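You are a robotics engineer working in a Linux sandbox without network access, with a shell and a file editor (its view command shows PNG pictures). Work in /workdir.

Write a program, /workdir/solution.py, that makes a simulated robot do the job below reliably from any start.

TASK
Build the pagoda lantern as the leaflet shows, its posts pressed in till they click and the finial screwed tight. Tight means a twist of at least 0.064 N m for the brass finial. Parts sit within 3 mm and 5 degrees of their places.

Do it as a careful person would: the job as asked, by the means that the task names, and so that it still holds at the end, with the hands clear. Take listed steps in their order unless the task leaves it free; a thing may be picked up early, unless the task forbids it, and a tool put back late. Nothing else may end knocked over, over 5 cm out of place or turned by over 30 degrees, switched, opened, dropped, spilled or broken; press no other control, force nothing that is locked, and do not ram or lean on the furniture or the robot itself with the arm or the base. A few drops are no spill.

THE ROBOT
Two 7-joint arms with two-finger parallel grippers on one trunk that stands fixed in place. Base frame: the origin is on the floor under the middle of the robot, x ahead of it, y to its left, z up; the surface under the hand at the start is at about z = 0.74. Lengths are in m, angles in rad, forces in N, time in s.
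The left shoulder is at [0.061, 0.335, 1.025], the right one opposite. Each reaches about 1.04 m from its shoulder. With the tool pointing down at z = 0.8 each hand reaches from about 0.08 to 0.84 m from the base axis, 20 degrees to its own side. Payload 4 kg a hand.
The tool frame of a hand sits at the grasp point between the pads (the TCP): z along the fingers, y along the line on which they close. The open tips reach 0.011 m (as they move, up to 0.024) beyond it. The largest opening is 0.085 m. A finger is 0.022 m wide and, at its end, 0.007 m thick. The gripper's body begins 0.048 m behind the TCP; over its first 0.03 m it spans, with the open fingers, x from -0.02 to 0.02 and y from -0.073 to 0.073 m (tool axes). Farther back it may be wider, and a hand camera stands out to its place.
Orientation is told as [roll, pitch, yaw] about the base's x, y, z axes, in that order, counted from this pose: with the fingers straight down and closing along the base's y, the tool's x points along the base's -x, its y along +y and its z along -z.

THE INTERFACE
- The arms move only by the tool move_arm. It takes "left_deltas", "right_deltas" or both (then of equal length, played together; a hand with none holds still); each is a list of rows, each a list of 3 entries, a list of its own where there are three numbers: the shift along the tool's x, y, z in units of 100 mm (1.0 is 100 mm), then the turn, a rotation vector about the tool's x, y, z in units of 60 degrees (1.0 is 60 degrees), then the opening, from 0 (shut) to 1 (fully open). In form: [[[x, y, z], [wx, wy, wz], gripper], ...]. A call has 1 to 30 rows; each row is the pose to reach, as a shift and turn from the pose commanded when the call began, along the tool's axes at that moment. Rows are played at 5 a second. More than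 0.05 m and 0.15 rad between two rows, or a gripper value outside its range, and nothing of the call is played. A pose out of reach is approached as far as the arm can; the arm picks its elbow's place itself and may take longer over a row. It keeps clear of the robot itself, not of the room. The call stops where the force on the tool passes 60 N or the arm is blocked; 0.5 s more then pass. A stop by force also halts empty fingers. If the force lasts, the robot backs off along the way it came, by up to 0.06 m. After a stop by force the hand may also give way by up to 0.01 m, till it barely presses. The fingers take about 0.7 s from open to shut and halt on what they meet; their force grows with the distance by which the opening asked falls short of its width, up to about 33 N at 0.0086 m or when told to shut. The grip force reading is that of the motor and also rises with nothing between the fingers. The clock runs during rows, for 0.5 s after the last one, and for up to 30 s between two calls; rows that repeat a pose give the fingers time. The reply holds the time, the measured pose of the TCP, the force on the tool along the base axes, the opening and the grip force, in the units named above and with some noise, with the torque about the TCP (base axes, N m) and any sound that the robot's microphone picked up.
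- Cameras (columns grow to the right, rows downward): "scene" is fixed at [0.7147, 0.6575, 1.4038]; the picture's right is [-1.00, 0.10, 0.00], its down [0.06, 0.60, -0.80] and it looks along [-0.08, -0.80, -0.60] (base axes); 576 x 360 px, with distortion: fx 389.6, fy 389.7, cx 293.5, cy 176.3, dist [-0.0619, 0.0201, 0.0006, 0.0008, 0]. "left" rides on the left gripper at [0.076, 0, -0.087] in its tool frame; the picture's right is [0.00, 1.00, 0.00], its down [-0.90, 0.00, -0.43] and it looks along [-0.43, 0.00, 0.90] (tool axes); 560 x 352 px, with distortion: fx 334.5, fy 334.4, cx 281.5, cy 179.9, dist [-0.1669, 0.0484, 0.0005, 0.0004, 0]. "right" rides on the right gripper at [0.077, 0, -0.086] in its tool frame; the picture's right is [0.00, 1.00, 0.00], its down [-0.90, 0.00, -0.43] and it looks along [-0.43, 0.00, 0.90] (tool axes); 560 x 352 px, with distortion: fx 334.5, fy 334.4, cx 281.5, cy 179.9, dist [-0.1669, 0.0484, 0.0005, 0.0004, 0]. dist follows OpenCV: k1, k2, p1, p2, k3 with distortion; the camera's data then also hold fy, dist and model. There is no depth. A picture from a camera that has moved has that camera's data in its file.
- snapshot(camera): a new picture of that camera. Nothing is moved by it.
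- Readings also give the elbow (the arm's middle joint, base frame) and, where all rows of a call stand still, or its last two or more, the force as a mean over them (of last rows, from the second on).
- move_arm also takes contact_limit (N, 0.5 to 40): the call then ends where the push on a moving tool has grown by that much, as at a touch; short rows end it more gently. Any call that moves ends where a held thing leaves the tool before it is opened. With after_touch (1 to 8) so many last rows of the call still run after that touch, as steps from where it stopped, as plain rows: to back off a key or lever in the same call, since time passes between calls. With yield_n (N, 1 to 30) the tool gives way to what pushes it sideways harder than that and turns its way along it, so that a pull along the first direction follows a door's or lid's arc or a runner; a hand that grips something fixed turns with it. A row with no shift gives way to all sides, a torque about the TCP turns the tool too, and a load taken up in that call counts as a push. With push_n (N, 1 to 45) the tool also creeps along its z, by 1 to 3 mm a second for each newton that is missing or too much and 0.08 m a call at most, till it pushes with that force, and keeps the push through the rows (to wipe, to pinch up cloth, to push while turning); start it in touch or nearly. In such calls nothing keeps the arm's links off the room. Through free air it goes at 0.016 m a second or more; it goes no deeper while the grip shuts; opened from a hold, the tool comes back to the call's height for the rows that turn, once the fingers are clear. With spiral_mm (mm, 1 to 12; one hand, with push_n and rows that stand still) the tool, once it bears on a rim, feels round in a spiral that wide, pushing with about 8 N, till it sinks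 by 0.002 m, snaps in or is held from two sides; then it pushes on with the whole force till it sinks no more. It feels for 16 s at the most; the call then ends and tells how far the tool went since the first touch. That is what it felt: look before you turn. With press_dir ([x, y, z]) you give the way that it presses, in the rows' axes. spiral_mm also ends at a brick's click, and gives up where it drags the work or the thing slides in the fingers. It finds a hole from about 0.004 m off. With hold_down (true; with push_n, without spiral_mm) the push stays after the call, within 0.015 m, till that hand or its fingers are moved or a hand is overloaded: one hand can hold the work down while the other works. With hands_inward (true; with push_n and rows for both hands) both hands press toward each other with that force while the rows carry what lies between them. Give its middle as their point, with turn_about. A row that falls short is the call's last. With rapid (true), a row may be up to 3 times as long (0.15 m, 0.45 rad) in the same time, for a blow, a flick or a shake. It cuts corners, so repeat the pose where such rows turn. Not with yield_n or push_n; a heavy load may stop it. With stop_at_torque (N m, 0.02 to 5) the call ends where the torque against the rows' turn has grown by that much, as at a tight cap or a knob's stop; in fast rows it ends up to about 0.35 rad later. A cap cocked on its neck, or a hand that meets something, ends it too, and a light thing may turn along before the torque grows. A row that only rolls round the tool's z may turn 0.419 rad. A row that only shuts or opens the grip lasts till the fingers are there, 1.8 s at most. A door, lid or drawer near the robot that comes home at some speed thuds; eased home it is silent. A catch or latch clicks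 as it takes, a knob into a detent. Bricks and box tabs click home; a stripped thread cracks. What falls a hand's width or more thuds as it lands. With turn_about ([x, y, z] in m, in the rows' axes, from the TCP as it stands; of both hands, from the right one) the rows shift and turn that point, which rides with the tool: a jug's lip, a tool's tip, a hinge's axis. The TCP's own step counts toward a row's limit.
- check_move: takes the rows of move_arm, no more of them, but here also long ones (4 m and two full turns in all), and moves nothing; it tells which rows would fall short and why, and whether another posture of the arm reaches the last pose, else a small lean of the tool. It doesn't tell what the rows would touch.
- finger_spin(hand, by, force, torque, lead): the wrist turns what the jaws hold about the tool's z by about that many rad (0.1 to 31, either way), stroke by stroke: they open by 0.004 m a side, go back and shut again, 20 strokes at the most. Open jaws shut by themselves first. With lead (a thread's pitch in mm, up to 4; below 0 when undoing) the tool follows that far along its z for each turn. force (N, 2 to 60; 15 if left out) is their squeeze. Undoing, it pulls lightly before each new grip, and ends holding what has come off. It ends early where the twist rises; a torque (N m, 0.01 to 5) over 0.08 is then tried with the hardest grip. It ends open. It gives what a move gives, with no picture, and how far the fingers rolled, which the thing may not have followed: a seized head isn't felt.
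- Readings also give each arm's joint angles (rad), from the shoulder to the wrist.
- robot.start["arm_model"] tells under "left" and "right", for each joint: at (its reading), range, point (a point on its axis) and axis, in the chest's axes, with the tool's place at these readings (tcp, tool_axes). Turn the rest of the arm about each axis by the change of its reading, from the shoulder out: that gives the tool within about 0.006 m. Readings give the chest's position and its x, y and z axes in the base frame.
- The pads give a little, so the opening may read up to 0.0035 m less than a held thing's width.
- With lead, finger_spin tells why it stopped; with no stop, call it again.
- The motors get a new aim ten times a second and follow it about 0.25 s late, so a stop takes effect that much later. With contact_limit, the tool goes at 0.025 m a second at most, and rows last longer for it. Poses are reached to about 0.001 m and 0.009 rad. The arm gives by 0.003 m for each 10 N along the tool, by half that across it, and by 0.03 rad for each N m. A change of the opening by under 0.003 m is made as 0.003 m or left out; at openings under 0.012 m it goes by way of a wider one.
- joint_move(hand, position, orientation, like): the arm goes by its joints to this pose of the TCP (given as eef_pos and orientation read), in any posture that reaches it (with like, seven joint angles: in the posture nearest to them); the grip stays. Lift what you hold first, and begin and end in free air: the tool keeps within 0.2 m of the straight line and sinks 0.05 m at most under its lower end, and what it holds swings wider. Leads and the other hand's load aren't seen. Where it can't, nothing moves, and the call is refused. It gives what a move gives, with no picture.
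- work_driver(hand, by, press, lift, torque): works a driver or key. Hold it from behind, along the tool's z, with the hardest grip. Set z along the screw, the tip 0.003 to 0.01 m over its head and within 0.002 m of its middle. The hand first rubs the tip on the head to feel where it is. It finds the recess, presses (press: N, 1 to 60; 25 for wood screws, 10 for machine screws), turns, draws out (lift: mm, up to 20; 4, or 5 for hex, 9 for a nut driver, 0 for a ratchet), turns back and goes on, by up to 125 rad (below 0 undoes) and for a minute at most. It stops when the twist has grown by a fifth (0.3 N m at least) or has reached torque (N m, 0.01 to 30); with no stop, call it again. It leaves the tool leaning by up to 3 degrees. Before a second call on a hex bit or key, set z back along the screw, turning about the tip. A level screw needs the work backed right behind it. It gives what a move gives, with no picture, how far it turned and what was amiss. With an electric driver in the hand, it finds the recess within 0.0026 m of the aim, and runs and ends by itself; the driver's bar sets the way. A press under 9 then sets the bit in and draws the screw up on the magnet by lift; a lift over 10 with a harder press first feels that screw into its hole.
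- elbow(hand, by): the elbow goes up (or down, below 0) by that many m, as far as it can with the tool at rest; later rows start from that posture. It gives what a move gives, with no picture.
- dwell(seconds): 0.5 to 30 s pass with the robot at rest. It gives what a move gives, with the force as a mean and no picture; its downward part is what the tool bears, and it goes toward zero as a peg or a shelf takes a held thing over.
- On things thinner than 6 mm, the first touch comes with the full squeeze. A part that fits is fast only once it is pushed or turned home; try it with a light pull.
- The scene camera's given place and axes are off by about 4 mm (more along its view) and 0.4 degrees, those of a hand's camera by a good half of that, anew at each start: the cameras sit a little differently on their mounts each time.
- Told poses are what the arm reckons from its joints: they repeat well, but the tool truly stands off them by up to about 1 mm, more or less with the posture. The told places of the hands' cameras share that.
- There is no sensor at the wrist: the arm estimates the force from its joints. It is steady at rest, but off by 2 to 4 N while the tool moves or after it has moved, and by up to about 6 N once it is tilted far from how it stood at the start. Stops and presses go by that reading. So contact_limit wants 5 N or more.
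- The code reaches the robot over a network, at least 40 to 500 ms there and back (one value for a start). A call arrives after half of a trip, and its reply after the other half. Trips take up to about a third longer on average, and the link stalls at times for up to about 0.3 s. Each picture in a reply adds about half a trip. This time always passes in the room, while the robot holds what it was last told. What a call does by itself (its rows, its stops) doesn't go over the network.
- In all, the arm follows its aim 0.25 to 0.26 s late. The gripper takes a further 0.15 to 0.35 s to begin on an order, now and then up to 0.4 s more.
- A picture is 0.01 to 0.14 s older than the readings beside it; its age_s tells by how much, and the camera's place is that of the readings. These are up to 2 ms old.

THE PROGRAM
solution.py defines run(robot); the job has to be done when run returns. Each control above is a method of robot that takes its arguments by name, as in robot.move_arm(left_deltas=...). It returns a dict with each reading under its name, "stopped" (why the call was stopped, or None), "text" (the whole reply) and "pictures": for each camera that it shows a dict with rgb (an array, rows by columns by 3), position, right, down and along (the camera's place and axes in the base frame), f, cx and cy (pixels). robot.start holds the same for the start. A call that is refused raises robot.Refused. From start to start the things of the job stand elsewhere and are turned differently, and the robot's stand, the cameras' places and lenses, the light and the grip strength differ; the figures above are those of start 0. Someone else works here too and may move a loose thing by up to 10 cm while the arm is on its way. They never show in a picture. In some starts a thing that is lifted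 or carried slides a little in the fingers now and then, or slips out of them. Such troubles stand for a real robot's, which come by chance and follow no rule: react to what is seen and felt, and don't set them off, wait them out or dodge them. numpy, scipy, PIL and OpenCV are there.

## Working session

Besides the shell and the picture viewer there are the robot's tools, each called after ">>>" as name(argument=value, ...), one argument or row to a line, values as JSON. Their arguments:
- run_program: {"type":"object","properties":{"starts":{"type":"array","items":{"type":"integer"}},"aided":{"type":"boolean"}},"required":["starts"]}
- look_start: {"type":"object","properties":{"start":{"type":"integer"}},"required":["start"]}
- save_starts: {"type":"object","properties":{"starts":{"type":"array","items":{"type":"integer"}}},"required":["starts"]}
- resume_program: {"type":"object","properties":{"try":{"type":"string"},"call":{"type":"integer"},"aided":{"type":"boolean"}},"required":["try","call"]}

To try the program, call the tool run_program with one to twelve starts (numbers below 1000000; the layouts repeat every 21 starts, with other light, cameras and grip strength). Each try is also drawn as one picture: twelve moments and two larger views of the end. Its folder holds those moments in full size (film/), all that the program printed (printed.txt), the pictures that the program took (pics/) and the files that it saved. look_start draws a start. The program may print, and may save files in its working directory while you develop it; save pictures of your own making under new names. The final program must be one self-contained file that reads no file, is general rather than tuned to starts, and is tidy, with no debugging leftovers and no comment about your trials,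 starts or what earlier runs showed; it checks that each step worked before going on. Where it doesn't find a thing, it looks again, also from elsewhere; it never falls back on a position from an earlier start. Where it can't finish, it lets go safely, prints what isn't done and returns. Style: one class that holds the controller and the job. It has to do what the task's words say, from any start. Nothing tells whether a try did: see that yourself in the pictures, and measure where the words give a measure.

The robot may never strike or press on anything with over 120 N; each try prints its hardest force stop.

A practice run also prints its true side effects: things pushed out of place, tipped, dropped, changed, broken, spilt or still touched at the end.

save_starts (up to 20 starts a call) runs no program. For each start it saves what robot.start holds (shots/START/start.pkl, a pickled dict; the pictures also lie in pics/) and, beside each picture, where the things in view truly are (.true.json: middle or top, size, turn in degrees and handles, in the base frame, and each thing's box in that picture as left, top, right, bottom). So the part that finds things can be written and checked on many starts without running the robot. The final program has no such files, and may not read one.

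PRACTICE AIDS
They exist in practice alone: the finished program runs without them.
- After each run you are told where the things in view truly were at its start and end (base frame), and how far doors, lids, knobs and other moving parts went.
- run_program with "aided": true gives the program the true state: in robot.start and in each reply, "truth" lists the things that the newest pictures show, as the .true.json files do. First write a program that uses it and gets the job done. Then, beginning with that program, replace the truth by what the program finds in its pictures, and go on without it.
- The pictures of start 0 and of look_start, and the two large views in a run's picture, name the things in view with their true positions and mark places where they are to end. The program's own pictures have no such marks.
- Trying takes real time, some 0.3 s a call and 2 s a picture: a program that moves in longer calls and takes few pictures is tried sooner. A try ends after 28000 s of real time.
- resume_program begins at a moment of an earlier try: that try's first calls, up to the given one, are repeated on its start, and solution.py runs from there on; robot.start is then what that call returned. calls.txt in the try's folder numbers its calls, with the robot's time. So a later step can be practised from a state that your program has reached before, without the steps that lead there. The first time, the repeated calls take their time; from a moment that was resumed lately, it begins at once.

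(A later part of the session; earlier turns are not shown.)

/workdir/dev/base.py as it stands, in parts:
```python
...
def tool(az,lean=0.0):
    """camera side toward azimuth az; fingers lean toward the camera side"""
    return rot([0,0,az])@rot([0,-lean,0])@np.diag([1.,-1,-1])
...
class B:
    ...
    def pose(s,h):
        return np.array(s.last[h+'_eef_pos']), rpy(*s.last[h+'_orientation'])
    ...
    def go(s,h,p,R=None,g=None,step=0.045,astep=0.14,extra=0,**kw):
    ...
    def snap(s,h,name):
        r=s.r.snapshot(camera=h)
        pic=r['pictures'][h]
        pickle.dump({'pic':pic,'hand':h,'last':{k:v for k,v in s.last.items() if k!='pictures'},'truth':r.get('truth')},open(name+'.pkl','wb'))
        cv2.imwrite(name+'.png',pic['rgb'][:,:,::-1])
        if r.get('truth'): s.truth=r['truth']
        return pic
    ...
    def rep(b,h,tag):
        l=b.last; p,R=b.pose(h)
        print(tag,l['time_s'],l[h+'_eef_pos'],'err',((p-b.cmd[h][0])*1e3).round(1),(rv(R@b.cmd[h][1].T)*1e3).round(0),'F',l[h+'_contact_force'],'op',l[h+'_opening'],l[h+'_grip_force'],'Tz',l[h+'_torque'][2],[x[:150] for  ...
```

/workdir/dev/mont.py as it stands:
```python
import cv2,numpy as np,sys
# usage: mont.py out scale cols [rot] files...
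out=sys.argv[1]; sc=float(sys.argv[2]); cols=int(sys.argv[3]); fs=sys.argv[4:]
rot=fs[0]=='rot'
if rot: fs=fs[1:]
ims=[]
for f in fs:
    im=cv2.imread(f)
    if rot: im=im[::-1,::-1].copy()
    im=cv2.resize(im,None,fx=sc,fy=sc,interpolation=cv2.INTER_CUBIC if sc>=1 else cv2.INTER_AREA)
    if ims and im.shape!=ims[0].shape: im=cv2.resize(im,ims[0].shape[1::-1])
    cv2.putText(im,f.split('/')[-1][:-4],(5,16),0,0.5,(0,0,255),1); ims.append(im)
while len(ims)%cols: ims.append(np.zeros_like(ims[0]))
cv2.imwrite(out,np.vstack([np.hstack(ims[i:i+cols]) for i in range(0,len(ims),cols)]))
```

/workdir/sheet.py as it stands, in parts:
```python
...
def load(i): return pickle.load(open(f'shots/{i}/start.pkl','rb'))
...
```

```bash
cd /workdir && cat dev/base.py && cat dev/e1.py
```

```text
import numpy as np, cv2, pickle
from scipy.spatial.transform import Rotation as Rot
DOWN = np.diag([-1.0, 1.0, -1.0])
def rot(v): return cv2.Rodrigues(np.asarray(v,float))[0]
def rv(R): return Rot.from_matrix(R).as_rotvec()
def rpy(r=0,p=0,y=0): return Rot.from_euler('xyz',[r,p,y]).as_matrix() @ DOWN
def tool(az,lean=0.0):
    """camera side toward azimuth az; fingers lean toward the camera side"""
    return rot([0,0,az])@rot([0,-lean,0])@np.diag([1.,-1,-1])
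AM={'left': {'at': [-0.28746, 0.42848, -0.7772, 1.43676, 0.30072, 1.39749, 2.64609], 'range': [[-3.05433, 3.05433], [-2.19911, 2.19911], [-3.05433, 3.05433], [0.03491, 2.53073], [-3.05433, 3.05433], [-2.04204, 2.04204], [-3.05433, 3.05433]], 'point': [[0.06, 0.33, -0.1284], [0.0585, 0.3352, 0.0], [0.1405, 0.366, 0.1914], [0.2217, 0.3853, 0.3846], [0.3997, 0.2822, 0.3506], [0.4914, 0.2324, 0.3324], [0.4914, 0.2323, 0.1649]], 'axis': [[0.0, 0.0, -1.0], [-0.2836, 0.959, 0.0], [0.3984, 0.1178, 0.9096], [0.4095, 0.8645, -0.2913], [0.8666, -0.4685, -0.172], [0.4756, 0.8796, 0.0005], [0.0006, 0.0003, -1.0]], 'slides': [False, False, False, False, False, False, False], 'tcp': [0.4915, 0.2323, 0.0229], 'tool_axes': [[-1.0, 0.0002, -0.0006], [0.0002, 1.0, 0.0003], [0.0006, 0.0003, -1.0]]}, 'right': {'at': [-0.58626, 0.62779, -1.33919, 1.49906, 0.61244, 1.49313, 2.38587], 'range': [[-3.05433, 3.05433], [-2.19911, 2.19911], [-3.05433, 3.05433], [0.03491, 2.53073], [-3.05433, 3.05433], [-2.04204, 2.04204], [-3.05433, 3.05433]], 'point': [[0.06, -0.33, -0.1284], [0.057, -0.3345, 0.0], [0.1564, -0.4082, 0.1703], [0.256, -0.4725, 0.3442], [0.4041, -0.3262, 0.3319], [0.4809, -0.2538, 0.3238], [0.4811, -0.2537, 0.1563]], 'axis': [[0.0, 0.0, 1.0], [0.5533, 0.833, 0.0], [-0.4893, 0.325, -0.8093], [-0.5291, 0.627, 0.5717], [-0.7266, -0.6828, 0.0764], [-0.6849, 0.7286, -0.0018], [-0.0021, 0.0006, 1.0]], 'slides': [False, False, False, False, False, False, False], 'tcp': [0.4814, -0.2538, 0.0143], 'tool_axes': [[-1.0, 0.0013, -0.0021], [0.0013, 1.0, -0.0006], [0.0021, -0.0006, -1.0]]}}
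class Kin:
    def __init__(s,m,chest,axes):
        A=np.array(axes,float).T
        s.q0=np.array(m['at']); s.lim=np.array(m['range'])
        s.pt=np.array(m['point'])@A.T+chest; s.ax=np.array(m['axis'])@A.T; s.ax/=np.linalg.norm(s.ax,axis=1)[:,None]
        s.tcp=A@m['tcp']+chest; s.R=A@np.array(m['tool_axes']).T
    def fk(s,q):
        R=np.eye(3);t=np.zeros(3);P=[];A=[]
        for i in range(7):
            P.append(R@s.pt[i]+t);A.append(R@s.ax[i])
            r=rot(s.ax[i]*(q[i]-s.q0[i])); t=t+R@(s.pt[i]-r@s.pt[i]); R=R@r
        return R@s.tcp+t,R@s.R,np.array(P),np.array(A)
    def ik(s,p,R,q,j3=-0.3):
        q=np.array(q,float)
        for _ in range(60):
            pp,RR,P,A=s.fk(q)
            e=np.r_[p-pp,0.3*rv(R@RR.T)]
            J=np.c_[np.cross(A,pp-P),0.3*A].T
            Jp=J.T@np.linalg.inv(J@J.T+1e-4*np.eye(6))
            n=np.zeros(7); n[2]=j3-q[2]
            dq=Jp@e+(np.eye(7)-Jp@J)@n
            q+=dq*min(1,0.3/np.abs(dq).max()); q[3]=max(q[3],0.1)
        q[6]=(q[6]+np.pi)%(2*np.pi)-np.pi
        return q,np.linalg.norm(e)
class B:
    def __init__(s, robot):
        s.r=robot; s.last=robot.start; s.grip={'left':1.0,'right':1.0}; s.n=0
        s.truth=robot.start.get('truth')
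        s.cmd={h:s.pose(h) for h in s.grip}
        if 1:
            s.kin={h:Kin(robot.start.get('arm_model',AM)[h],np.array(robot.start['chest position']),robot.start['chest axes']) for h in s.grip}
    def pose(s,h):
        return np.array(s.last[h+'_eef_pos']), rpy(*s.last[h+'_orientation'])
    def rows(s,h,p,R,g,step=0.045,astep=0.14):
        p0,R0=s.cmd[h]
        d=R0.T@(np.array(p)-p0); w=rv(R0.T@R)
        n=max(1,int(np.ceil(max(np.linalg.norm(d)/step,np.linalg.norm(w)/astep))))
        return [[list(d*k/n*10),list(w*k/n/(np.pi/3)),g] for k in range(1,n+1)]
    def go(s,h,p,R=None,g=None,step=0.045,astep=0.14,extra=0,**kw):
        if g is not None: s.grip[h]=g
        if R is None: R=s.cmd[h][1]
        if p is None: p=s.cmd[h][0]
        while True:
            rows=s.rows(h,p,R,s.grip[h],step,astep)
            rows+= [rows[-1]]*extra
            s.last=s.r.move_arm(**{h+'_deltas':rows[:30]},**kw)
            row=rows[:30][-1]; p0,R0=s.cmd[h]
            s.cmd[h]=(p0+R0@row[0]/10,R0@rot(np.array(row[1])*np.pi/3))
            if s.last['stopped'] or 'push_n' in kw or np.linalg.norm(s.cmd[h][0]-s.pose(h)[0])>0.006: s.cmd[h]=s.pose(h)
            if len(rows)<=30 or s.last['stopped']: break
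        return s.last
    def jgo(s,h,p,R):
        q,e=s.kin[h].ik(np.array(p),R,[0.3,0.7,-0.3,1.2,0.2,1.2,0])
        s.last=s.r.joint_move(hand=h,position=list(map(float,p)),orientation=list(Rot.from_matrix(R@DOWN).as_euler('xyz')),like=list(q))
        s.cmd[h]=(np.array(p,float),R); print('ik',q.round(2),e)
    def snap(s,h,name):
        r=s.r.snapshot(camera=h)
        pic=r['pictures'][h]
        pickle.dump({'pic':pic,'hand':h,'last':{k:v for k,v in s.last.items() if k!='pictures'},'truth':r.get('truth')},open(name+'.pkl','wb'))
        cv2.imwrite(name+'.png',pic['rgb'][:,:,::-1])
        if r.get('truth'): s.truth=r['truth']
        return pic
    def aim(s,h,target,dist,R,name,off=0.15):
        along=R@np.array([-0.43,0,0.9])+off*(R@np.array([0.9,0,0.43]))
        p=np.array(target)-dist*along-R@np.array([0.076,0,-0.087])
        s.go(h,p,R,extra=1); s.rep(h,name); s.snap(h,name)
    def thing(s,name): return [t for t in s.truth if t['name']==name]
    def rep(b,h,tag):
        l=b.last; p,R=b.pose(h)
        print(tag,l['time_s'],l[h+'_eef_pos'],'err',((p-b.cmd[h][0])*1e3).round(1),(rv(R@b.cmd[h][1].T)*1e3).round(0),'F',l[h+'_contact_force'],'op',l[h+'_opening'],l[h+'_grip_force'],'Tz',l[h+'_torque'][2],[x[:150] for x in l['text'].split('\n') if not x.startswith(('left_','right_','left j','right j','chest','time'))] or '')
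Z=np.array([0,0,1.])
def run(robot):
    b=B(robot)
    h='left'; b.grip[h]=0.5
    def tcp(c,R,d=0.006): return c-R[:,2]*(0.024-d)
    f=np.array([0.681,0.205,0.7535]); az=0
    R=tool(az,0.0)
    b.jgo(h,tcp(f,R)+Z*0.2,R); b.go(h,tcp(f,R)+Z*0.05); b.snap(h,'f0')
    b.go(h,tcp(f,R,0.01),step=0.01,contact_limit=6); b.go(h,None,g=0,extra=4); b.rep(h,'shut'); b.snap(h,'f1')
    b.go(h,tcp(f,R,0.01)+Z*0.05,step=0.01)
    f=np.array([0.72,0.30,0.7535]); az=-np.pi/2
    b.go(h,tcp(f,R,0.01)+Z*0.05); R=tool(az,0); b.go(h,None,R); b.go(h,tcp(f,R,0.01)+Z*0.01)
    b.go(h,tcp(f,R,0.01)-Z*0.002,step=0.003,contact_limit=5); b.rep(h,'laid'); b.go(h,None,g=0.5,extra=3)
    b.go(h,tcp(f,R)+Z*0.06); b.snap(h,'f2'); print(b.thing('brass finial'))
    R=tool(az,-0.55)
    b.go(h,tcp(f,R)+Z*0.04,R); b.snap(h,'f3'); b.go(h,tcp(f,R),step=0.01,contact_limit=6); b.rep(h,'down'); b.go(h,None,g=0,extra=4); b.rep(h,'shut'); b.snap(h,'f4')
    b.go(h,tcp(f,R)+Z*0.1,step=0.02)
    f=np.array([0.70,0.30,0.762])
    R=tool(az,np.radians(85)-0.55)
    b.go(h,tcp(f,R)+Z*0.1,R); b.rep(h,'turned'); print(b.last['left_joint angles']); b.snap(h,'f5'); print(b.thing('brass finial'))
    b.go(h,tcp(f,R)+Z*0.015); b.go(h,tcp(f,R)-Z*0.003,step=0.002,contact_limit=5); b.rep(h,'stood'); b.go(h,None,g=0.5,extra=3); b.snap(h,'f6')
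    b.go(h,tcp(f,R)+Z*0.1); R=tool(0,0); b.go(h,f+Z*0.08,R); b.snap(h,'f7'); t=b.thing('brass finial')[0]; print(t)
    f=np.array([*t['centre'][:2],0.74])
    b.go(h,f+Z*0.031,step=0.01); b.go(h,None,g=0,extra=4); b.rep(h,'shut'); d=b.pose(h)[0]-f; b.snap(h,'f8')
    b.go(h,f+Z*0.27); b.snap(h,'f9')
    t=b.thing('pagoda roof') or [{'centre':[0.616,0.011]}]; print(t)
    s=np.array([*t[0]['centre'][:2],0.948])
    b.go(h,s+d+Z*0.02); b.go(h,s+d+Z*0.005,extra=1); b.rep(h,'hover'); b.snap(h,'fa')
    b.go(h,s+d-Z*0.01,step=0.001,contact_limit=5); b.rep(h,'touch'); b.snap(h,'fb'); print(b.thing('brass finial'))
    r=robot.check_move(left_deltas=[[[0,0,-0.1],[0,0,0],0],[[3,0,-0.1],[0,0,0],0],[[0,0,-0.1],[0,0,3],0]]); print(r['text'])
    for k in range(3):
        b.last=robot.finger_spin(hand=h,by=15,lead=1.0,torque=0.075); b.rep(h,'spin'); b.snap(h,f'g{k}'); print(b.thing('brass finial'),b.thing('pagoda roof'),b.thing('lantern plinth'))
```

```bash
cd /workdir && cut -c1-260 runs/010_start1/printed.txt | head -30; ls runs/010_start1
```

```text
shut 319.9 [0.6819, 0.1571, 0.8119] err [-0.4 -1.5 -0.3] [12.  2.  1.] F [-1.2, 1.0, -0.5] op 0.0 23.4 Tz 0.19 
laid 328.9 [0.7199, 0.2997, 0.7659] err [-0.1 -0.3  0.4] [10.  0.  2.] F [-1.6, 0.7, 0.4] op 0.0 23.5 Tz 0.23 
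[{'name': 'brass finial', 'centre': [0.679, 0.205, 0.754], 'size': [0.027, 0.027, 0.04], 'yaw': -62.0, 'tilt': 82, 'foot_top_z': [0.734, 0.774]}]
down 336.7 [0.7196, 0.29, 0.769] err [-0.4 -0.6  0.2] [ 9. -4.  5.] F [-1.9, 0.8, -0.7] op 0.0427 0.1 Tz 0.25 
shut 339.0 [0.7204, 0.2897, 0.7699] err [ 0.4 -0.9  1.1] [10. -2.  2.] F [-1.6, 1.5, -0.4] op 0.0 23.2 Tz 0.14 
turned 344.5 [0.6992, 0.3726, 0.8734] err [-0.8 -1.9  0.7] [12.  0.  0.] F [0.0, 2.0, -1.0] op 0.0 23.2 Tz -0.07 
[-0.621, 1.391, -0.956, 0.581, 0.044, 1.59, 1.789]
[{'name': 'brass finial', 'centre': [0.679, 0.205, 0.754], 'size': [0.027, 0.027, 0.04], 'yaw': -62.0, 'tilt': 82, 'foot_top_z': [0.734, 0.774]}]
stood 349.2 [0.7, 0.3735, 0.7714] err [ 0.  -1.   1.7] [12. -0. -2.] F [-1.1, 3.2, -0.5] op 0.0 23.5 Tz -0.02 
{'name': 'brass finial', 'centre': [0.679, 0.205, 0.754], 'size': [0.027, 0.027, 0.04], 'yaw': -62.0, 'tilt': 82, 'foot_top_z': [0.734, 0.774]}
shut 368.4 [0.6799, 0.204, 0.773] err [ 0.9 -1.   2. ] [ 7. -4.  4.] F [-0.1, 2.0, 4.1] op 0.0273 15.4 Tz 0.07 
hover 375.0 [0.6183, 0.0074, 0.9843] err [-0.6 -3.4 -1.7] [7. 0. 4.] F [-0.4, 0.7, -0.2] op 0.0273 15.6 Tz 0.16 
touch 379.1 [0.6186, 0.008, 0.9688] err [-0.3 -2.8 -2.2] [7. 0. 4.] F [0.3, -0.4, 0.4] op 0.0273 15.6 Tz 0.2 
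[{'name': 'brass finial', 'centre': [0.674, 0.193, 0.754], 'size': [0.027, 0.027, 0.04], 'yaw': -61.0, 'tilt': 84, 'foot_top_z': [0.735, 0.772]}]
calls.txt
f0.pkl
f0.png
f1.pkl
f1.png
f2.pkl
f2.png
f3.pkl
f3.png
f4.pkl
f4.png
f5.pkl
f5.png
f6.pkl
f6.png
f7.pkl
f7.png
f8.pkl
f8.png
f9.pkl
f9.png
fa.pkl
fa.png
fb.pkl
fb.png
film
film.png
pics
printed.txt
solution.py
```

>>> resume_program(
  try="runs/010_start1",
  call=196,
  aided=true,
)

```text
start 1: the program ran to its end; ended at 572 s after 46 calls; force stops 0; side effects: none; picture: runs/011_start1/film.png
truly, at the start (base frame, m): lantern plinth middle [0.616, 0.011, 0.756], turned -88.0 degrees; fretwork pane middle [0.569, 0.318, 0.793], turned 2.0 degrees; fretwork pane middle [0.571, 0.268, 0.793], turned 2.0 degrees; fretwork pane middle [0.573, 0.218, 0.793], turned 2.0 degrees; fretwork pane middle [0.575, 0.168, 0.793], turned 2.0 degrees; pink votive middle [0.756, 0.002, 0.77], turned 48.0 degrees; pagoda roof middle [0.788, -0.195, 0.784], turned -101.0 degrees; grooved post middle [0.562, -0.141, 0.808], turned -65.0 degrees; grooved post middle [0.587, -0.195, 0.808], turned -65.0 degrees; grooved post middle [0.642, -0.169, 0.808], turned -65.0 degrees; grooved post middle [0.616, -0.115, 0.808], turned -65.0 degrees; brass finial middle [0.68, 0.157, 0.754], turned 174.0 degrees; pane block middle [0.572, 0.243, 0.753], turned -88.0 degrees; post block middle [0.602, -0.155, 0.751], turned -65.0 degrees; drip pan middle [0.61, -0.388, 0.765], turned -90.0 degrees; drip pan middle [0.61, -0.475, 0.765], turned -90.0 degrees
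truly, at the end (base frame, m): lantern plinth middle [0.617, 0.011, 0.756], turned -88.0 degrees; fretwork pane middle [0.618, -0.04, 0.811], turned 1.0 degrees; pink votive middle [0.616, 0.01, 0.794], turned 47.0 degrees; pagoda roof middle [0.616, 0.011, 0.904], turned -88.0 degrees; grooved post middle [0.568, -0.04, 0.811], turned -88.0 degrees; grooved post middle [0.668, -0.038, 0.811], turned -89.0 degrees; brass finial middle [0.616, 0.011, 0.959], turned -97.0 degrees; post block middle [0.602, -0.155, 0.751], turned -65.0 degrees; drip pan middle [0.61, -0.388, 0.765], turned -90.0 degrees; pane block middle [0.572, 0.243, 0.753], turned -88.0 degrees; drip pan middle [0.61, -0.475, 0.765], turned -90.0 degrees; drip pan middle [0.688, -0.431, 0.765], turned -90.0 degrees; drip pan middle [0.688, -0.519, 0.765], turned -90.0 degrees; drip pan middle [0.61, -0.562, 0.765], turned -90.0 degrees; plain brass cup middle [0.785, -0.355, 0.771], turned -90.0 degrees; peg board middle [0.7, -0.475, 0.753], turned -90.0 degrees
5] err [-0.1 -0.9 -0.6] [ 2.  2. -2.] F [-1.3, -0.7, -1.7] op 0.0255 29.5 Tz 0.24 
touch 393.4 [0.6161, 0.0105, 0.9766] err [0. 0. 0.] [0. 0. 0.] F [-0.6, 2.3, 0.9] op 0.0255 28.4 Tz 0.27 ["stopped in row 11 (left hand): the force on the tool changed by as much as was asked; the commanded pose now lies on the row's line, as far along as t"]
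[{'name': 'brass finial', 'centre': [0.616, 0.01, 0.965], 'size': [0.027, 0.027, 0.04], 'yaw': -105.0, 'tilt': 0, 'foot_top_z': [0.945, 0.985]}]
left hand would fall short: row 2, 3 (row 2: joint 4 at its end (1 is at the shoulder); short by 0.25 m and 0.0 rad; another posture of the arm reaches the last pose)
spin 456.9 [0.616, 0.0105, 0.9748] err [-0.1  0.  -1.8] [   16.    16. -2437.] F [-2.8, 1.9, -0.3] op 0.0388 0.0 Tz 0.15 ['fingers rolled: 14.992', 'strokes: 6']
[{'name': 'brass finial', 'centre': [0.616, 0.01, 0.963], 'size': [0.027, 0.027, 0.04], 'yaw': 116.0, 'tilt': 0, 'foot_top_z': [0.943, 0.983]}] [{'name': 'pagoda roof', 'centre': [0.616, 0.01, 0.904], 'size': [0.16, 0.16, 0.089], 'yaw': -89.0, 'tilt': 0, 'foot_top_z': [0.859, 0.948]}] [{'name': 'lantern plinth', 'centre': [0.617, 0.011, 0.756], 'size': [0.144, 0.144, 0.033], 'yaw': -88.0, 'tilt': 0, 'foot_top_z': [0.74, 0.773]}]
spin 518.4 [0.6154, 0.009, 0.9747] err [-0.7 -1.5 -1.9] [  -6.   -0. 2799.] F [0.0, 0.6, -2.2] op 0.0388 0.1 Tz 0.15 ['fingers rolled: 13.614', 'strokes: 5']
[{'name': 'brass finial', 'centre': [0.616, 0.01, 0.961], 'size': [0.027, 0.027, 0.04], 'yaw': 55.0, 'tilt': 0, 'foot_top_z': [0.941, 0.981]}] [{'name': 'pagoda roof', 'centre': [0.616, 0.01, 0.904], 'size': [0.16, 0.16, 0.089], 'yaw': -89.0, 'tilt': 0, 'foot_top_z': [0.859, 0.948]}] [{'name': 'lantern plinth', 'centre': [0.617, 0.011, 0.756], 'size': [0.144, 0.144, 0.033], 'yaw': -88.0, 'tilt': 0, 'foot_top_z': [0.74, 0.773]}]
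spin 571.6 [0.6162, 0.0106, 0.9736] err [ 0.1  0.1 -3. ] [    7.    -8. -1946.] F [0.4, 0.2, -1.3] op 0.0388 0.1 Tz 0.12 ['fingers rolled: 8.762', 'strokes: 5', 'stopped: the twist at the wrist rose to the torque asked for']
[{'name': 'brass finial', 'centre': [0.616, 0.011, 0.959], 'size': [0.027, 0.027, 0.04], 'yaw': -97.0, 'tilt': 0, 'foot_top_z': [0.939, 0.979]}] [{'name': 'pagoda roof', 'centre': [0.616, 0.011, 0.904], 'size': [0.16, 0.16, 0.089], 'yaw': -88.0, 'tilt': 0, 'foot_top_z': [0.859, 0.948]}] [{'name': 'lantern plinth', 'centre': [0.617, 0.011, 0.756], 'size': [0.144, 0.144, 0.033], 'yaw': -88.0, 'tilt': 0, 'foot_top_z': [0.74, 0.773]}]
```

```bash
cd /workdir && R=$(ls -d runs/*|tail -1); cut -c1-260 $R/printed.txt | head -24; python3 dev/mont.py view/m.png 0.7 4 $R/f{0,1,2,3,4,5,6,7,8,9,a,b}.png $R/g{0,1,2}.png; tail -8 $R/calls.txt
```

```text
ik [ 0.1   0.88 -0.3   0.76  0.23  1.53 -0.3 ] 7.185694496114775e-16
shut 344.9 [0.6814, 0.206, 0.7676] err [0.4 1.  0.1] [-0.  2.  2.] F [0.6, 0.4, -1.4] op 0.0273 28.8 Tz 0.21 
laid 354.8 [0.7208, 0.2994, 0.7677] err [ 0.8 -0.6  2.2] [ 2. -4.  2.] F [-2.2, 0.5, -0.9] op 0.0273 28.4 Tz 0.23 
[{'name': 'brass finial', 'centre': [0.721, 0.302, 0.754], 'size': [0.027, 0.027, 0.04], 'yaw': -153.0, 'tilt': 82, 'foot_top_z': [0.734, 0.774]}]
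down 362.7 [0.7197, 0.2905, 0.7685] err [-0.3 -0.1 -0.3] [ 0. -2.  2.] F [-3.1, 0.5, -0.9] op 0.0427 0.1 Tz 0.17 
shut 364.8 [0.7198, 0.2903, 0.7689] err [-0.2 -0.3  0.1] [ 0. -2.  2.] F [-2.8, 0.2, -0.7] op 0.0269 29.0 Tz 0.19 
turned 369.6 [0.6993, 0.3145, 0.8734] err [-0.7  0.   0.7] [-5. -3.  1.] F [-1.0, 1.3, -0.2] op 0.0269 28.7 Tz -0.01 
[-0.614, 1.361, -0.998, 0.757, 0.047, 1.428, 1.737]
[{'name': 'brass finial', 'centre': [0.699, 0.3, 0.861], 'size': [0.027, 0.027, 0.04], 'yaw': -105.0, 'tilt': 8, 'foot_top_z': [0.839, 0.883]}]
stood 373.6 [0.7005, 0.3146, 0.7734] err [0. 0. 0.] [0. 0. 0.] F [-1.5, 3.8, 1.4] op 0.0269 29.4 Tz 0.13 ["stopped in row 10 (left hand): the force on the tool changed by as much as was asked; the commanded pose now lies on the row's line, as far along as t"]
{'name': 'brass finial', 'centre': [0.698, 0.3, 0.76], 'size': [0.027, 0.027, 0.04], 'yaw': -105.0, 'tilt': 0, 'foot_top_z': [0.74, 0.78]}
shut 384.8 [0.6977, 0.2999, 0.7711] err [-0.3 -0.1  0.1] [ 2.  2. -2.] F [-0.9, 0.8, 0.5] op 0.0255 28.8 Tz 0.28 
[{'name': 'pagoda roof', 'centre': [0.616, 0.011, 0.904], 'size': [0.16, 0.16, 0.089], 'yaw': -89.0, 'tilt': 0, 'foot_top_z': [0.859, 0.948]}]
hover 390.3 [0.6156, 0.01, 0.9835] err [-0.1 -0.9 -0.6] [ 2.  2. -2.] F [-1.3, -0.7, -1.7] op 0.0255 29.5 Tz 0.24 
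touch 393.4 [0.6161, 0.0105, 0.9766] err [0. 0. 0.] [0. 0. 0.] F [-0.6, 2.3, 0.9] op 0.0255 28.4 Tz 0.27 ["stopped in row 11 (left hand): the force on the tool changed by as much as was asked; the commanded pose now lies on the row's line, as far along as t"]
[{'name': 'brass finial', 'centre': [0.616, 0.01, 0.965], 'size': [0.027, 0.027, 0.04], 'yaw': -105.0, 'tilt': 0, 'foot_top_z': [0.945, 0.985]}]
left hand would fall short: row 2, 3 (row 2: joint 4 at its end (1 is at the shoulder); short by 0.25 m and 0.0 rad; another posture of the arm reaches the last pose)
spin 456.9 [0.616, 0.0105, 0.9748] err [-0.1  0.  -1.8] [   16.    16. -2437.] F [-2.8, 1.9, -0.3] op 0.0388 0.0 Tz 0.15 ['fingers rolled: 14.992', 'strokes: 6']
[{'name': 'brass finial', 'centre': [0.616, 0.01, 0.963], 'size': [0.027, 0.027, 0.04], 'yaw': 116.0, 'tilt': 0, 'foot_top_z': [0.943, 0.983]}] [{'name': 'pagoda roof', 'centre': [0.616, 0.01, 0.904], 'size': [0.16, 0.16, 0.089], 'yaw': -89.0, 'tilt': 0, 'foot
spin 518.4 [0.6154, 0.009, 0.9747] err [-0.7 -1.5 -1.9] [  -6.   -0. 2799.] F [0.0, 0.6, -2.2] op 0.0388 0.1 Tz 0.15 ['fingers rolled: 13.614', 'strokes: 5']
[{'name': 'brass finial', 'centre': [0.616, 0.01, 0.961], 'size': [0.027, 0.027, 0.04], 'yaw': 55.0, 'tilt': 0, 'foot_top_z': [0.941, 0.981]}] [{'name': 'pagoda roof', 'centre': [0.616, 0.01, 0.904], 'size': [0.16, 0.16, 0.089], 'yaw': -89.0, 'tilt': 0, 'foot_
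spin 571.6 [0.6162, 0.0106, 0.9736] err [ 0.1  0.1 -3. ] [    7.    -8. -1946.] F [0.4, 0.2, -1.3] op 0.0388 0.1 Tz 0.12 ['fingers rolled: 8.762', 'strokes: 5', 'stopped: the twist at the wrist rose to the torque asked for']
[{'name': 'brass finial', 'centre': [0.616, 0.011, 0.959], 'size': [0.027, 0.027, 0.04], 'yaw': -97.0, 'tilt': 0, 'foot_top_z': [0.939, 0.979]}] [{'name': 'pagoda roof', 'centre': [0.616, 0.011, 0.904], 'size': [0.16, 0.16, 0.089], 'yaw': -88.0, 'tilt': 0, 'fo
235 393.6 s snapshot
236 393.8 s check_move
237 456.9 s finger_spin
238 457.1 s snapshot
239 518.4 s finger_spin
240 518.6 s snapshot
241 571.6 s finger_spin
242 571.8 s snapshot
```

View /workdir/view/m.png

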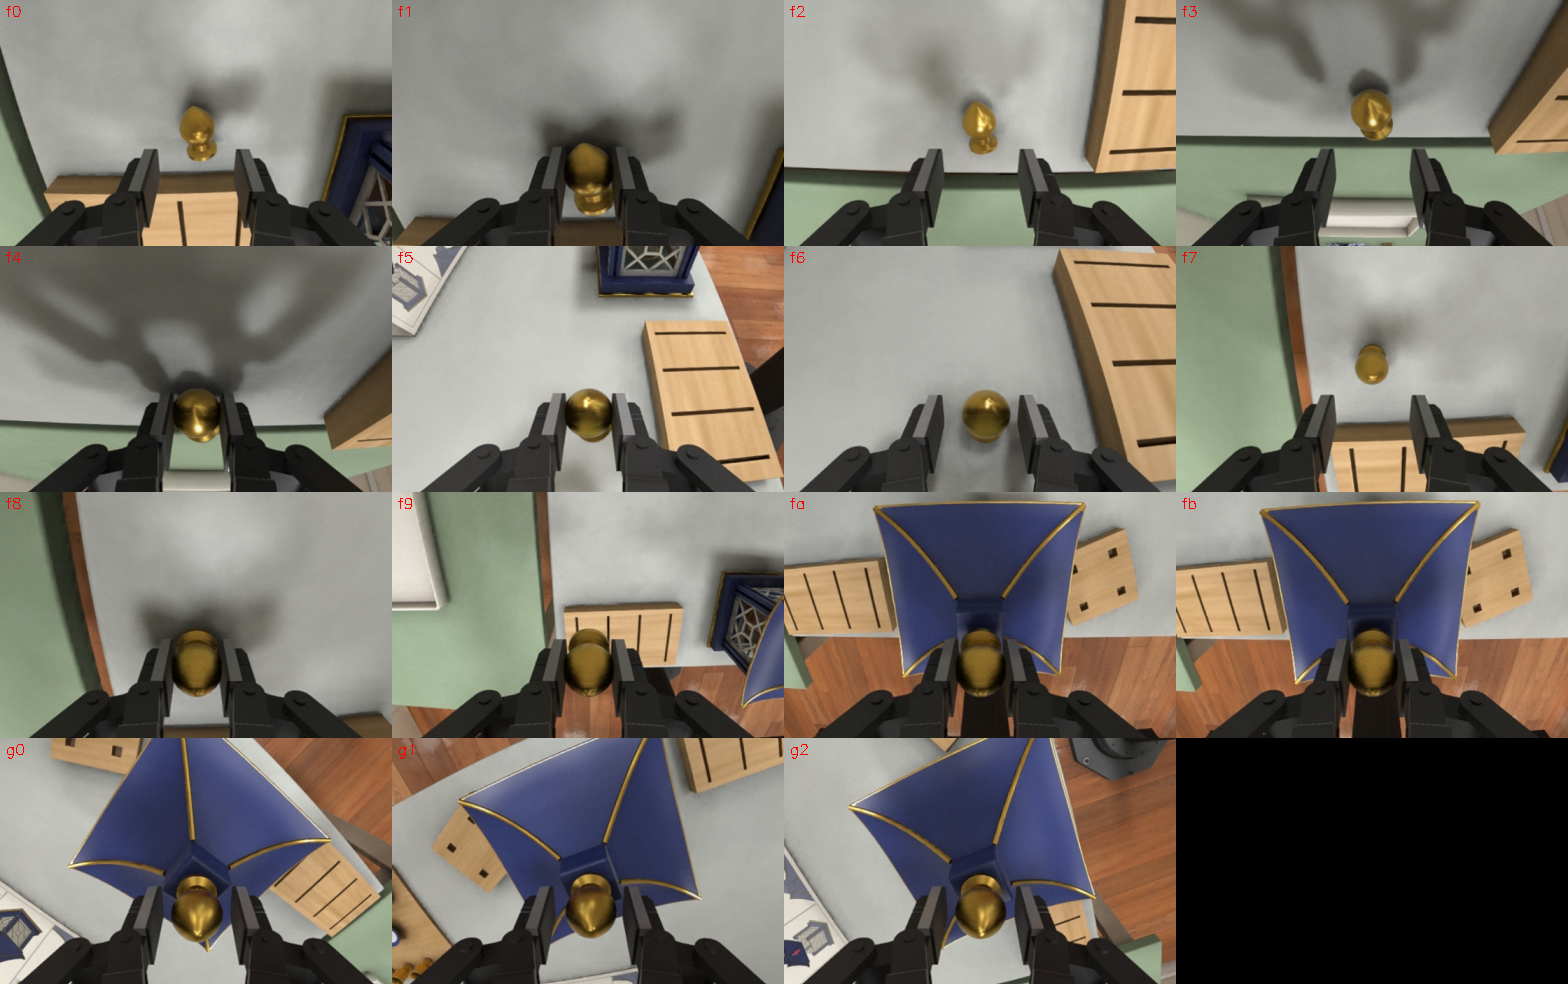

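View /workdir/runs/011_start1/film.png

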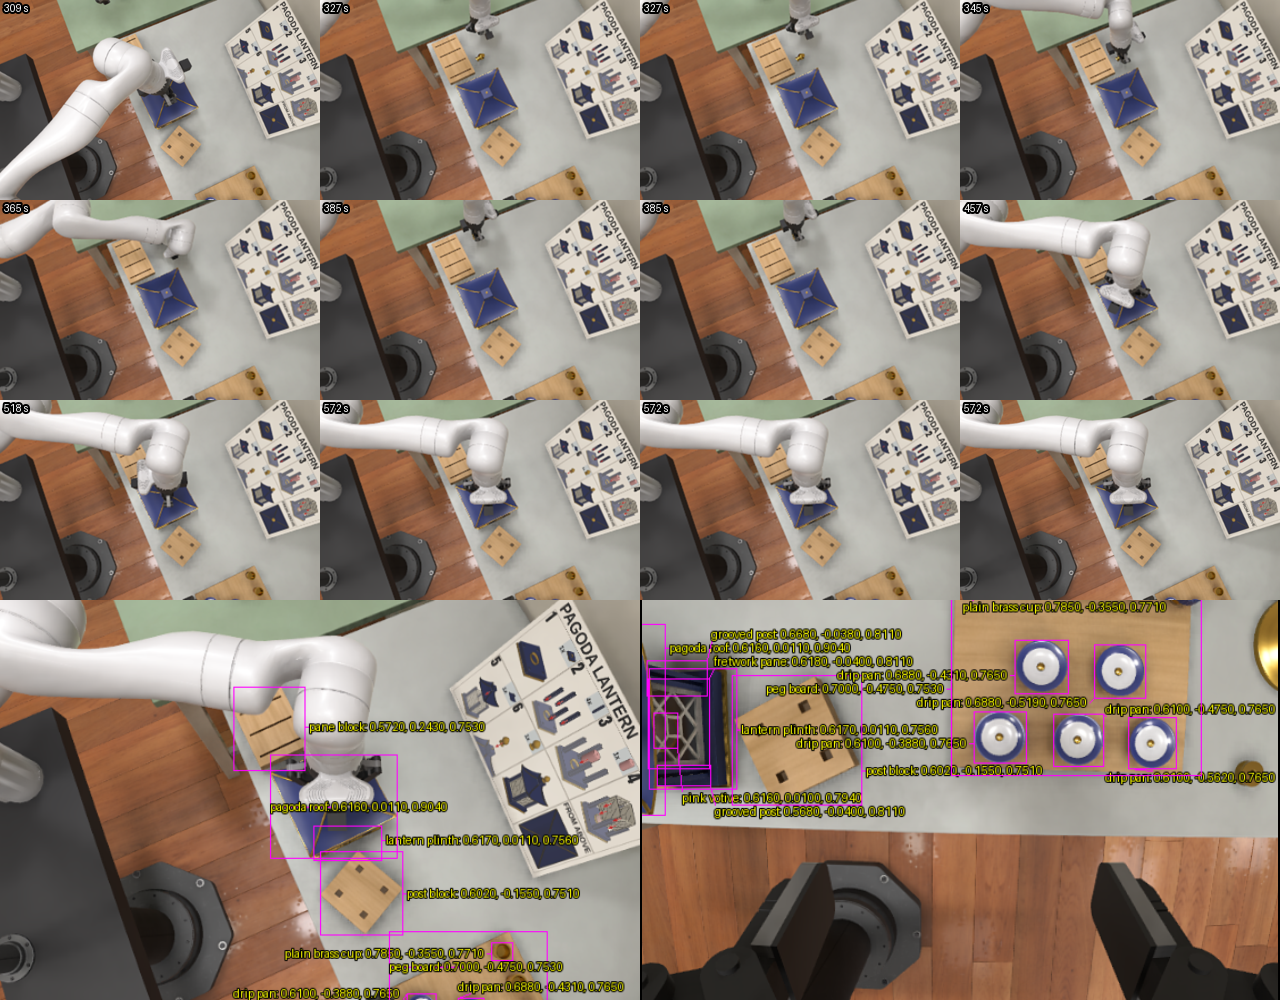

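```bash
cd /workdir
cat > dev/e1.py <<'EOF'
Z=np.array([0,0,1.])
def run(robot):
    b=B(robot)
    h='left'; b.grip[h]=0.46
    def show(tag):
        b.snap(h,tag); print(tag,[(t['name'],t['centre'],t['yaw']) for t in b.truth if t['name'] in('brass finial','pagoda roof','lantern plinth')])
    for k in range(3):
        b.last=robot.dwell(seconds=2); print('open',b.last['left_torque'])
    for tq in (0.075,0.09,0.11,0.14,0.18,0.25,0.35):
        b.last=robot.finger_spin(hand=h,by=3,lead=1.0,torque=tq); print('stopped=',b.last['stopped']); b.rep(h,'spin %.3f'%tq); print(b.last['left_joint angles']); show('t%d'%(tq*1000))
EOF
cat dev/base.py dev/e1.py > solution.py
```

```text
(no output)
```

>>> resume_program(
  try="runs/011_start1",
  call=242,
  aided=true,
)

```text
start 1: the program ran to its end; ended at 667 s after 17 calls; force stops 0; side effects: none; picture: runs/012_start1/film.png
truly, at the start (base frame, m): lantern plinth middle [0.616, 0.011, 0.756], turned -88.0 degrees; fretwork pane middle [0.569, 0.318, 0.793], turned 2.0 degrees; fretwork pane middle [0.571, 0.268, 0.793], turned 2.0 degrees; fretwork pane middle [0.573, 0.218, 0.793], turned 2.0 degrees; fretwork pane middle [0.575, 0.168, 0.793], turned 2.0 degrees; pink votive middle [0.756, 0.002, 0.77], turned 48.0 degrees; pagoda roof middle [0.788, -0.195, 0.784], turned -101.0 degrees; grooved post middle [0.562, -0.141, 0.808], turned -65.0 degrees; grooved post middle [0.587, -0.195, 0.808], turned -65.0 degrees; grooved post middle [0.642, -0.169, 0.808], turned -65.0 degrees; grooved post middle [0.616, -0.115, 0.808], turned -65.0 degrees; brass finial middle [0.68, 0.157, 0.754], turned 174.0 degrees; pane block middle [0.572, 0.243, 0.753], turned -88.0 degrees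; post block middle [0.602, -0.155, 0.751], turned -65.0 degrees; drip pan middle [0.61, -0.388, 0.765], turned -90.0 degrees; drip pan middle [0.61, -0.475, 0.765], turned -90.0 degrees
truly, at the end (base frame, m): lantern plinth middle [0.617, 0.011, 0.756], turned -89.0 degrees; fretwork pane middle [0.618, -0.04, 0.811], turned 1.0 degrees; pink votive middle [0.616, 0.01, 0.794], turned 47.0 degrees; pagoda roof middle [0.616, 0.011, 0.904], turned -89.0 degrees; grooved post middle [0.568, -0.04, 0.811], turned -88.0 degrees; grooved post middle [0.668, -0.038, 0.811], turned -89.0 degrees; brass finial middle [0.616, 0.011, 0.959], turned -105.0 degrees; post block middle [0.602, -0.155, 0.751], turned -65.0 degrees; drip pan middle [0.61, -0.388, 0.765], turned -90.0 degrees; pane block middle [0.572, 0.243, 0.753], turned -88.0 degrees; drip pan middle [0.61, -0.475, 0.765], turned -90.0 degrees; drip pan middle [0.688, -0.431, 0.765], turned -90.0 degrees; drip pan middle [0.688, -0.519, 0.765], turned -90.0 degrees; drip pan middle [0.61, -0.562, 0.765], turned -90.0 degrees; plain brass cup middle [0.785, -0.355, 0.771], turned -90.0 degrees; peg board middle [0.7, -0.475, 0.753], turned -90.0 degrees
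'brass finial', [0.617, 0.011, 0.959], -104.0)]
stopped= the twist at the wrist rose to the torque asked for
spin 0.110 616.3 [0.6165, 0.011, 0.974] err [0.4 0.4 0.6] [   0.    0. -342.] F [-2.2, 1.8, -1.2] op 0.0395 0.0 Tz 0.19 ['fingers rolled: 0.035', 'strokes: 2', 'stopped: the twist at the wrist rose to the torque asked for']
[0.412, 0.908, -0.344, 0.707, 0.269, 1.552, 1.658]
t110 [('lantern plinth', [0.617, 0.011, 0.756], -89.0), ('pagoda roof', [0.616, 0.011, 0.904], -89.0), ('brass finial', [0.616, 0.011, 0.959], -105.0)]
stopped= the twist at the wrist rose to the torque asked for
spin 0.140 628.5 [0.6166, 0.011, 0.9742] err [0.5 0.4 0.8] [  -2.    1. -443.] F [-0.8, 0.5, -0.2] op 0.0403 0.0 Tz 0.09 ['fingers rolled: 0.035', 'strokes: 2', 'stopped: the twist at the wrist rose to the torque asked for']
[0.405, 0.909, -0.361, 0.705, 0.283, 1.553, 1.754]
t140 [('lantern plinth', [0.617, 0.011, 0.756], -89.0), ('pagoda roof', [0.617, 0.011, 0.904], -88.0), ('brass finial', [0.617, 0.011, 0.959], -103.0)]
stopped= the twist at the wrist rose to the torque asked for
spin 0.180 641.0 [0.6161, 0.0105, 0.9743] err [ 0.  -0.1  0.9] [  -2.    1. -649.] F [-1.7, 1.4, -0.4] op 0.0399 0.0 Tz 0.11 ['fingers rolled: 0.157', 'strokes: 2', 'stopped: the twist at the wrist rose to the torque asked for']
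[0.396, 0.915, -0.398, 0.703, 0.309, 1.559, 1.948]
t180 [('lantern plinth', [0.617, 0.011, 0.756], -89.0), ('pagoda roof', [0.617, 0.011, 0.904], -88.0), ('brass finial', [0.617, 0.011, 0.959], -104.0)]
stopped= the twist at the wrist rose to the torque asked for
spin 0.250 653.7 [0.6156, 0.0107, 0.9745] err [-0.5  0.1  1.1] [  -0.    3. -815.] F [1.5, 0.8, -0.2] op 0.0395 0.0 Tz 0.21 ['fingers rolled: 0.035', 'strokes: 2', 'stopped: the twist at the wrist rose to the torque asked for']
[0.389, 0.918, -0.426, 0.7, 0.332, 1.566, 2.105]
t250 [('lantern plinth', [0.617, 0.011, 0.756], -89.0), ('pagoda roof', [0.617, 0.011, 0.904], -88.0), ('brass finial', [0.617, 0.011, 0.959], -103.0)]
stopped= the twist at the wrist rose to the torque asked for
spin 0.350 667.1 [0.6157, 0.0114, 0.9748] err [-0.4  0.8  1.4] [    2.     4. -1229.] F [-1.1, 0.7, 0.1] op 0.0399 0.1 Tz 0.09 ['fingers rolled: 0.14', 'strokes: 2', 'stopped: the twist at the wrist rose to the torque asked for']
[0.37, 0.93, -0.496, 0.693, 0.387, 1.578, 2.498]
t350 [('lantern plinth', [0.617, 0.011, 0.756], -89.0), ('pagoda roof', [0.616, 0.011, 0.904], -89.0), ('brass finial', [0.616, 0.011, 0.959], -105.0)]
```

```bash
cd /workdir && R=$(ls -d runs/*|tail -1); cut -c1-260 $R/printed.txt | head -12
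```

```text
open [0.08, 0.07, 0.11]
open [0.08, 0.07, 0.12]
open [0.1, 0.05, 0.12]
stopped= the twist at the wrist rose to the torque asked for
spin 0.075 591.8 [0.6161, 0.0105, 0.9736] err [ 0.  -0.1  0.2] [  0.   0. -89.] F [-2.0, -0.4, -2.0] op 0.0388 0.1 Tz 0.17 ['fingers rolled: 0.035', 'strokes: 2', 'stopped: the twist at the wrist rose to the torque asked for']
[0.428, 0.902, -0.298, 0.707, 0.234, 1.548, 1.417]
t75 [('lantern plinth', [0.617, 0.011, 0.756], -88.0), ('pagoda roof', [0.616, 0.011, 0.904], -88.0), ('brass finial', [0.616, 0.011, 0.959], -103.0)]
stopped= the twist at the wrist rose to the torque asked for
spin 0.090 603.7 [0.6163, 0.0107, 0.9738] err [0.2 0.1 0.4] [  -2.    1. -203.] F [-0.5, 1.3, 0.0] op 0.0392 0.1 Tz 0.2 ['fingers rolled: 0.035', 'strokes: 2', 'stopped: the twist at the wrist rose to the torque asked for']
[0.421, 0.904, -0.319, 0.707, 0.25, 1.55, 1.525]
t90 [('lantern plinth', [0.617, 0.011, 0.756], -88.0), ('pagoda roof', [0.617, 0.011, 0.904], -89.0), ('brass finial', [0.617, 0.011, 0.959], -104.0)]
stopped= the twist at the wrist rose to the torque asked for
```

```bash
cd /workdir
cat > dev/e1.py <<'EOF'
Z=np.array([0,0,1.])
def run(robot):
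    b=B(robot)
    h='left'; b.grip[h]=0.46
    def show(tag):
        b.snap(h,tag); print(tag,[(t['name'],t['centre'],t['yaw'],t['tilt']) for t in b.truth if t['name'] in('brass finial','pagoda roof','lantern plinth')])
    b.go(h,None,g=0.46,extra=4); show('open')
    c=np.array([0.616,0.0105,0.967])
    R=tool(-0.5,0.15)
    b.go(h,c-R[:,2]*0.008,R,extra=2); b.rep(h,'leaned'); show('lean')
    for k in range(5):
        b.last=robot.finger_spin(hand=h,by=10,lead=1.0,torque=0.07,force=5); b.rep(h,'spin'); print(b.last['left_joint angles'],b.pose(h)[1][:,2]); show('s%d'%k)
        if b.last['stopped']: break
    for k in range(2):
        b.last=robot.finger_spin(hand=h,by=1,lead=1.0,torque=0.12); b.rep(h,'tight'); print(b.last['left_joint angles'],b.pose(h)[1][:,2]); show('t%d'%k)
EOF
cat dev/base.py dev/e1.py > solution.py
python3 - <<'EOF'
import json,glob,numpy as np
for s in range(20):
    T={}
    for f in glob.glob(f'shots/{s}/pics/*.true.json'):
        d=json.load(open(f))
        d=d if isinstance(d,list) else d.get('things',d)
        for t in d: T.setdefault(t['name'],{})[tuple(t['centre'])]=t
    def g(n): 
        if n not in T: return '      ?           '
        t=list(T[n].values())[0]; return '%.3f %6.3f %4.0f'%(t['centre'][0],t['centre'][1],t['yaw'])
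    p=list(T['lantern plinth'])[0] if 'lantern plinth' in T else (0,0)
    print('%2d'%s,' | '.join(g(n) for n in['lantern plinth','post block','pane block','pink votive','pagoda roof','brass finial']),'dL %.3f dR %.3f'%(np.hypot(p[0]-.061,p[1]-.335),np.hypot(p[0]-.061,p[1]+.335)))
EOF
```

```text
 0 0.663 -0.011 -179 | 0.661 -0.297  -82 | 0.623  0.173  -90 | 0.832  0.041  165 | 0.820 -0.215  -90 | 0.641 -0.173  152 dL 0.694 dR 0.684
 1 0.616  0.011  -88 | 0.602 -0.155  -65 | 0.572  0.243  -88 | 0.756  0.002   48 | 0.788 -0.195 -101 | 0.680  0.157  174 dL 0.643 dR 0.654
 2 0.655 -0.021  -84 | 0.639 -0.191 -105 | 0.633  0.184  -84 | 0.743  0.214   68 | 0.817 -0.225  -78 | 0.817  0.001 -147 dL 0.693 dR 0.672
 3 0.613  0.019  -92 | 0.592 -0.228  -72 | 0.618  0.218  -91 | 0.751  0.138  112 | 0.784 -0.181  -96 | 0.739 -0.040   71 dL 0.636 dR 0.656
 4 0.765  0.210    6 | 0.602 -0.211  -89 | 0.595  0.250  -93 | 0.569 -0.103  -32 | 0.713 -0.008  -98 | 0.578  0.051  111 dL 0.715 dR 0.890
 5 0.705  0.017  -79 | 0.632 -0.162 -100 | 0.631  0.238  -92 | 0.739  0.249   15 | 0.814 -0.204  -94 | 0.611 -0.284  111 dL 0.718 dR 0.734
 6 0.632  0.127  -93 | 0.596 -0.133 -103 | 0.590  0.327  -89 | 0.779  0.292   -7 | 0.775 -0.102  -86 | 0.515  0.198  123 dL 0.608 dR 0.734
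 7 0.676  0.069  -84 | 0.569 -0.196  -87 |       ?            | 0.717  0.296  146 | 0.743 -0.141  -78 | 0.790  0.242 -110 dL 0.670 dR 0.736
 8 0.710 -0.023   85 | 0.598 -0.285  -97 | 0.601  0.189  -87 | 0.805  0.119 -171 | 0.768 -0.224  -92 | 0.592 -0.179  -99 dL 0.741 dR 0.720
 9 0.590  0.001   -8 | 0.591 -0.176  -71 | 0.589  0.288  -93 | 0.697  0.153 -145 | 0.786 -0.157  -87 | 0.772  0.145  129 dL 0.626 dR 0.627
10 0.645 -0.032 -104 | 0.606 -0.251  -84 | 0.597  0.178  -90 | 0.746  0.145  173 | 0.770 -0.215  -90 | 0.786  0.050  -43 dL 0.690 dR 0.658
11 0.642  0.024  -91 | 0.618 -0.215  -89 | 0.645  0.219  -83 | 0.837  0.073   19 | 0.815 -0.126  -93 | 0.764  0.174 -116 dL 0.659 dR 0.683
12 0.651  0.014 -175 | 0.650 -0.153  -69 | 0.636  0.231  -97 | 0.785  0.021   -6 | 0.836 -0.179  -88 | 0.693 -0.285  -83 dL 0.672 dR 0.685
13 0.595 -0.106  -92 | 0.596 -0.348  -85 | 0.595  0.095  -94 | 0.814  0.135 -135 | 0.773 -0.263  -90 | 0.713 -0.042 -106 dL 0.693 dR 0.581
14 0.722  0.076  174 | 0.578 -0.169  -97 | 0.617  0.274  -96 | 0.848  0.183  171 | 0.747 -0.118  -91 | 0.551  0.093  121 dL 0.710 dR 0.778
15 0.677  0.110  -84 | 0.596 -0.108  -93 | 0.593  0.327  -89 | 0.711  0.334  -91 | 0.762 -0.107  -84 | 0.815  0.092  -52 dL 0.656 dR 0.760
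16 0.640 -0.070  -92 | 0.590 -0.346  -84 | 0.577  0.140  -93 | 0.772 -0.013   60 | 0.783 -0.279  -64 | 0.762 -0.096 -106 dL 0.707 dR 0.637
17 0.644 -0.011  -90 | 0.604 -0.184 -104 | 0.584  0.195  -93 | 0.695  0.154 -117 | 0.772 -0.205  -85 | 0.791 -0.057 -110 dL 0.678 dR 0.667
18 0.603 -0.083  -84 | 0.602 -0.307 -102 |       ?            | 0.832  0.057   80 | 0.788 -0.302  -96 | 0.773 -0.137  119 dL 0.684 dR 0.598
19 0.729  0.126 -100 | 0.655 -0.083  -97 |       ?            | 0.874  0.074   51 | 0.825 -0.086  -94 | 0.582 -0.265 -109 dL 0.700 dR 0.812
```

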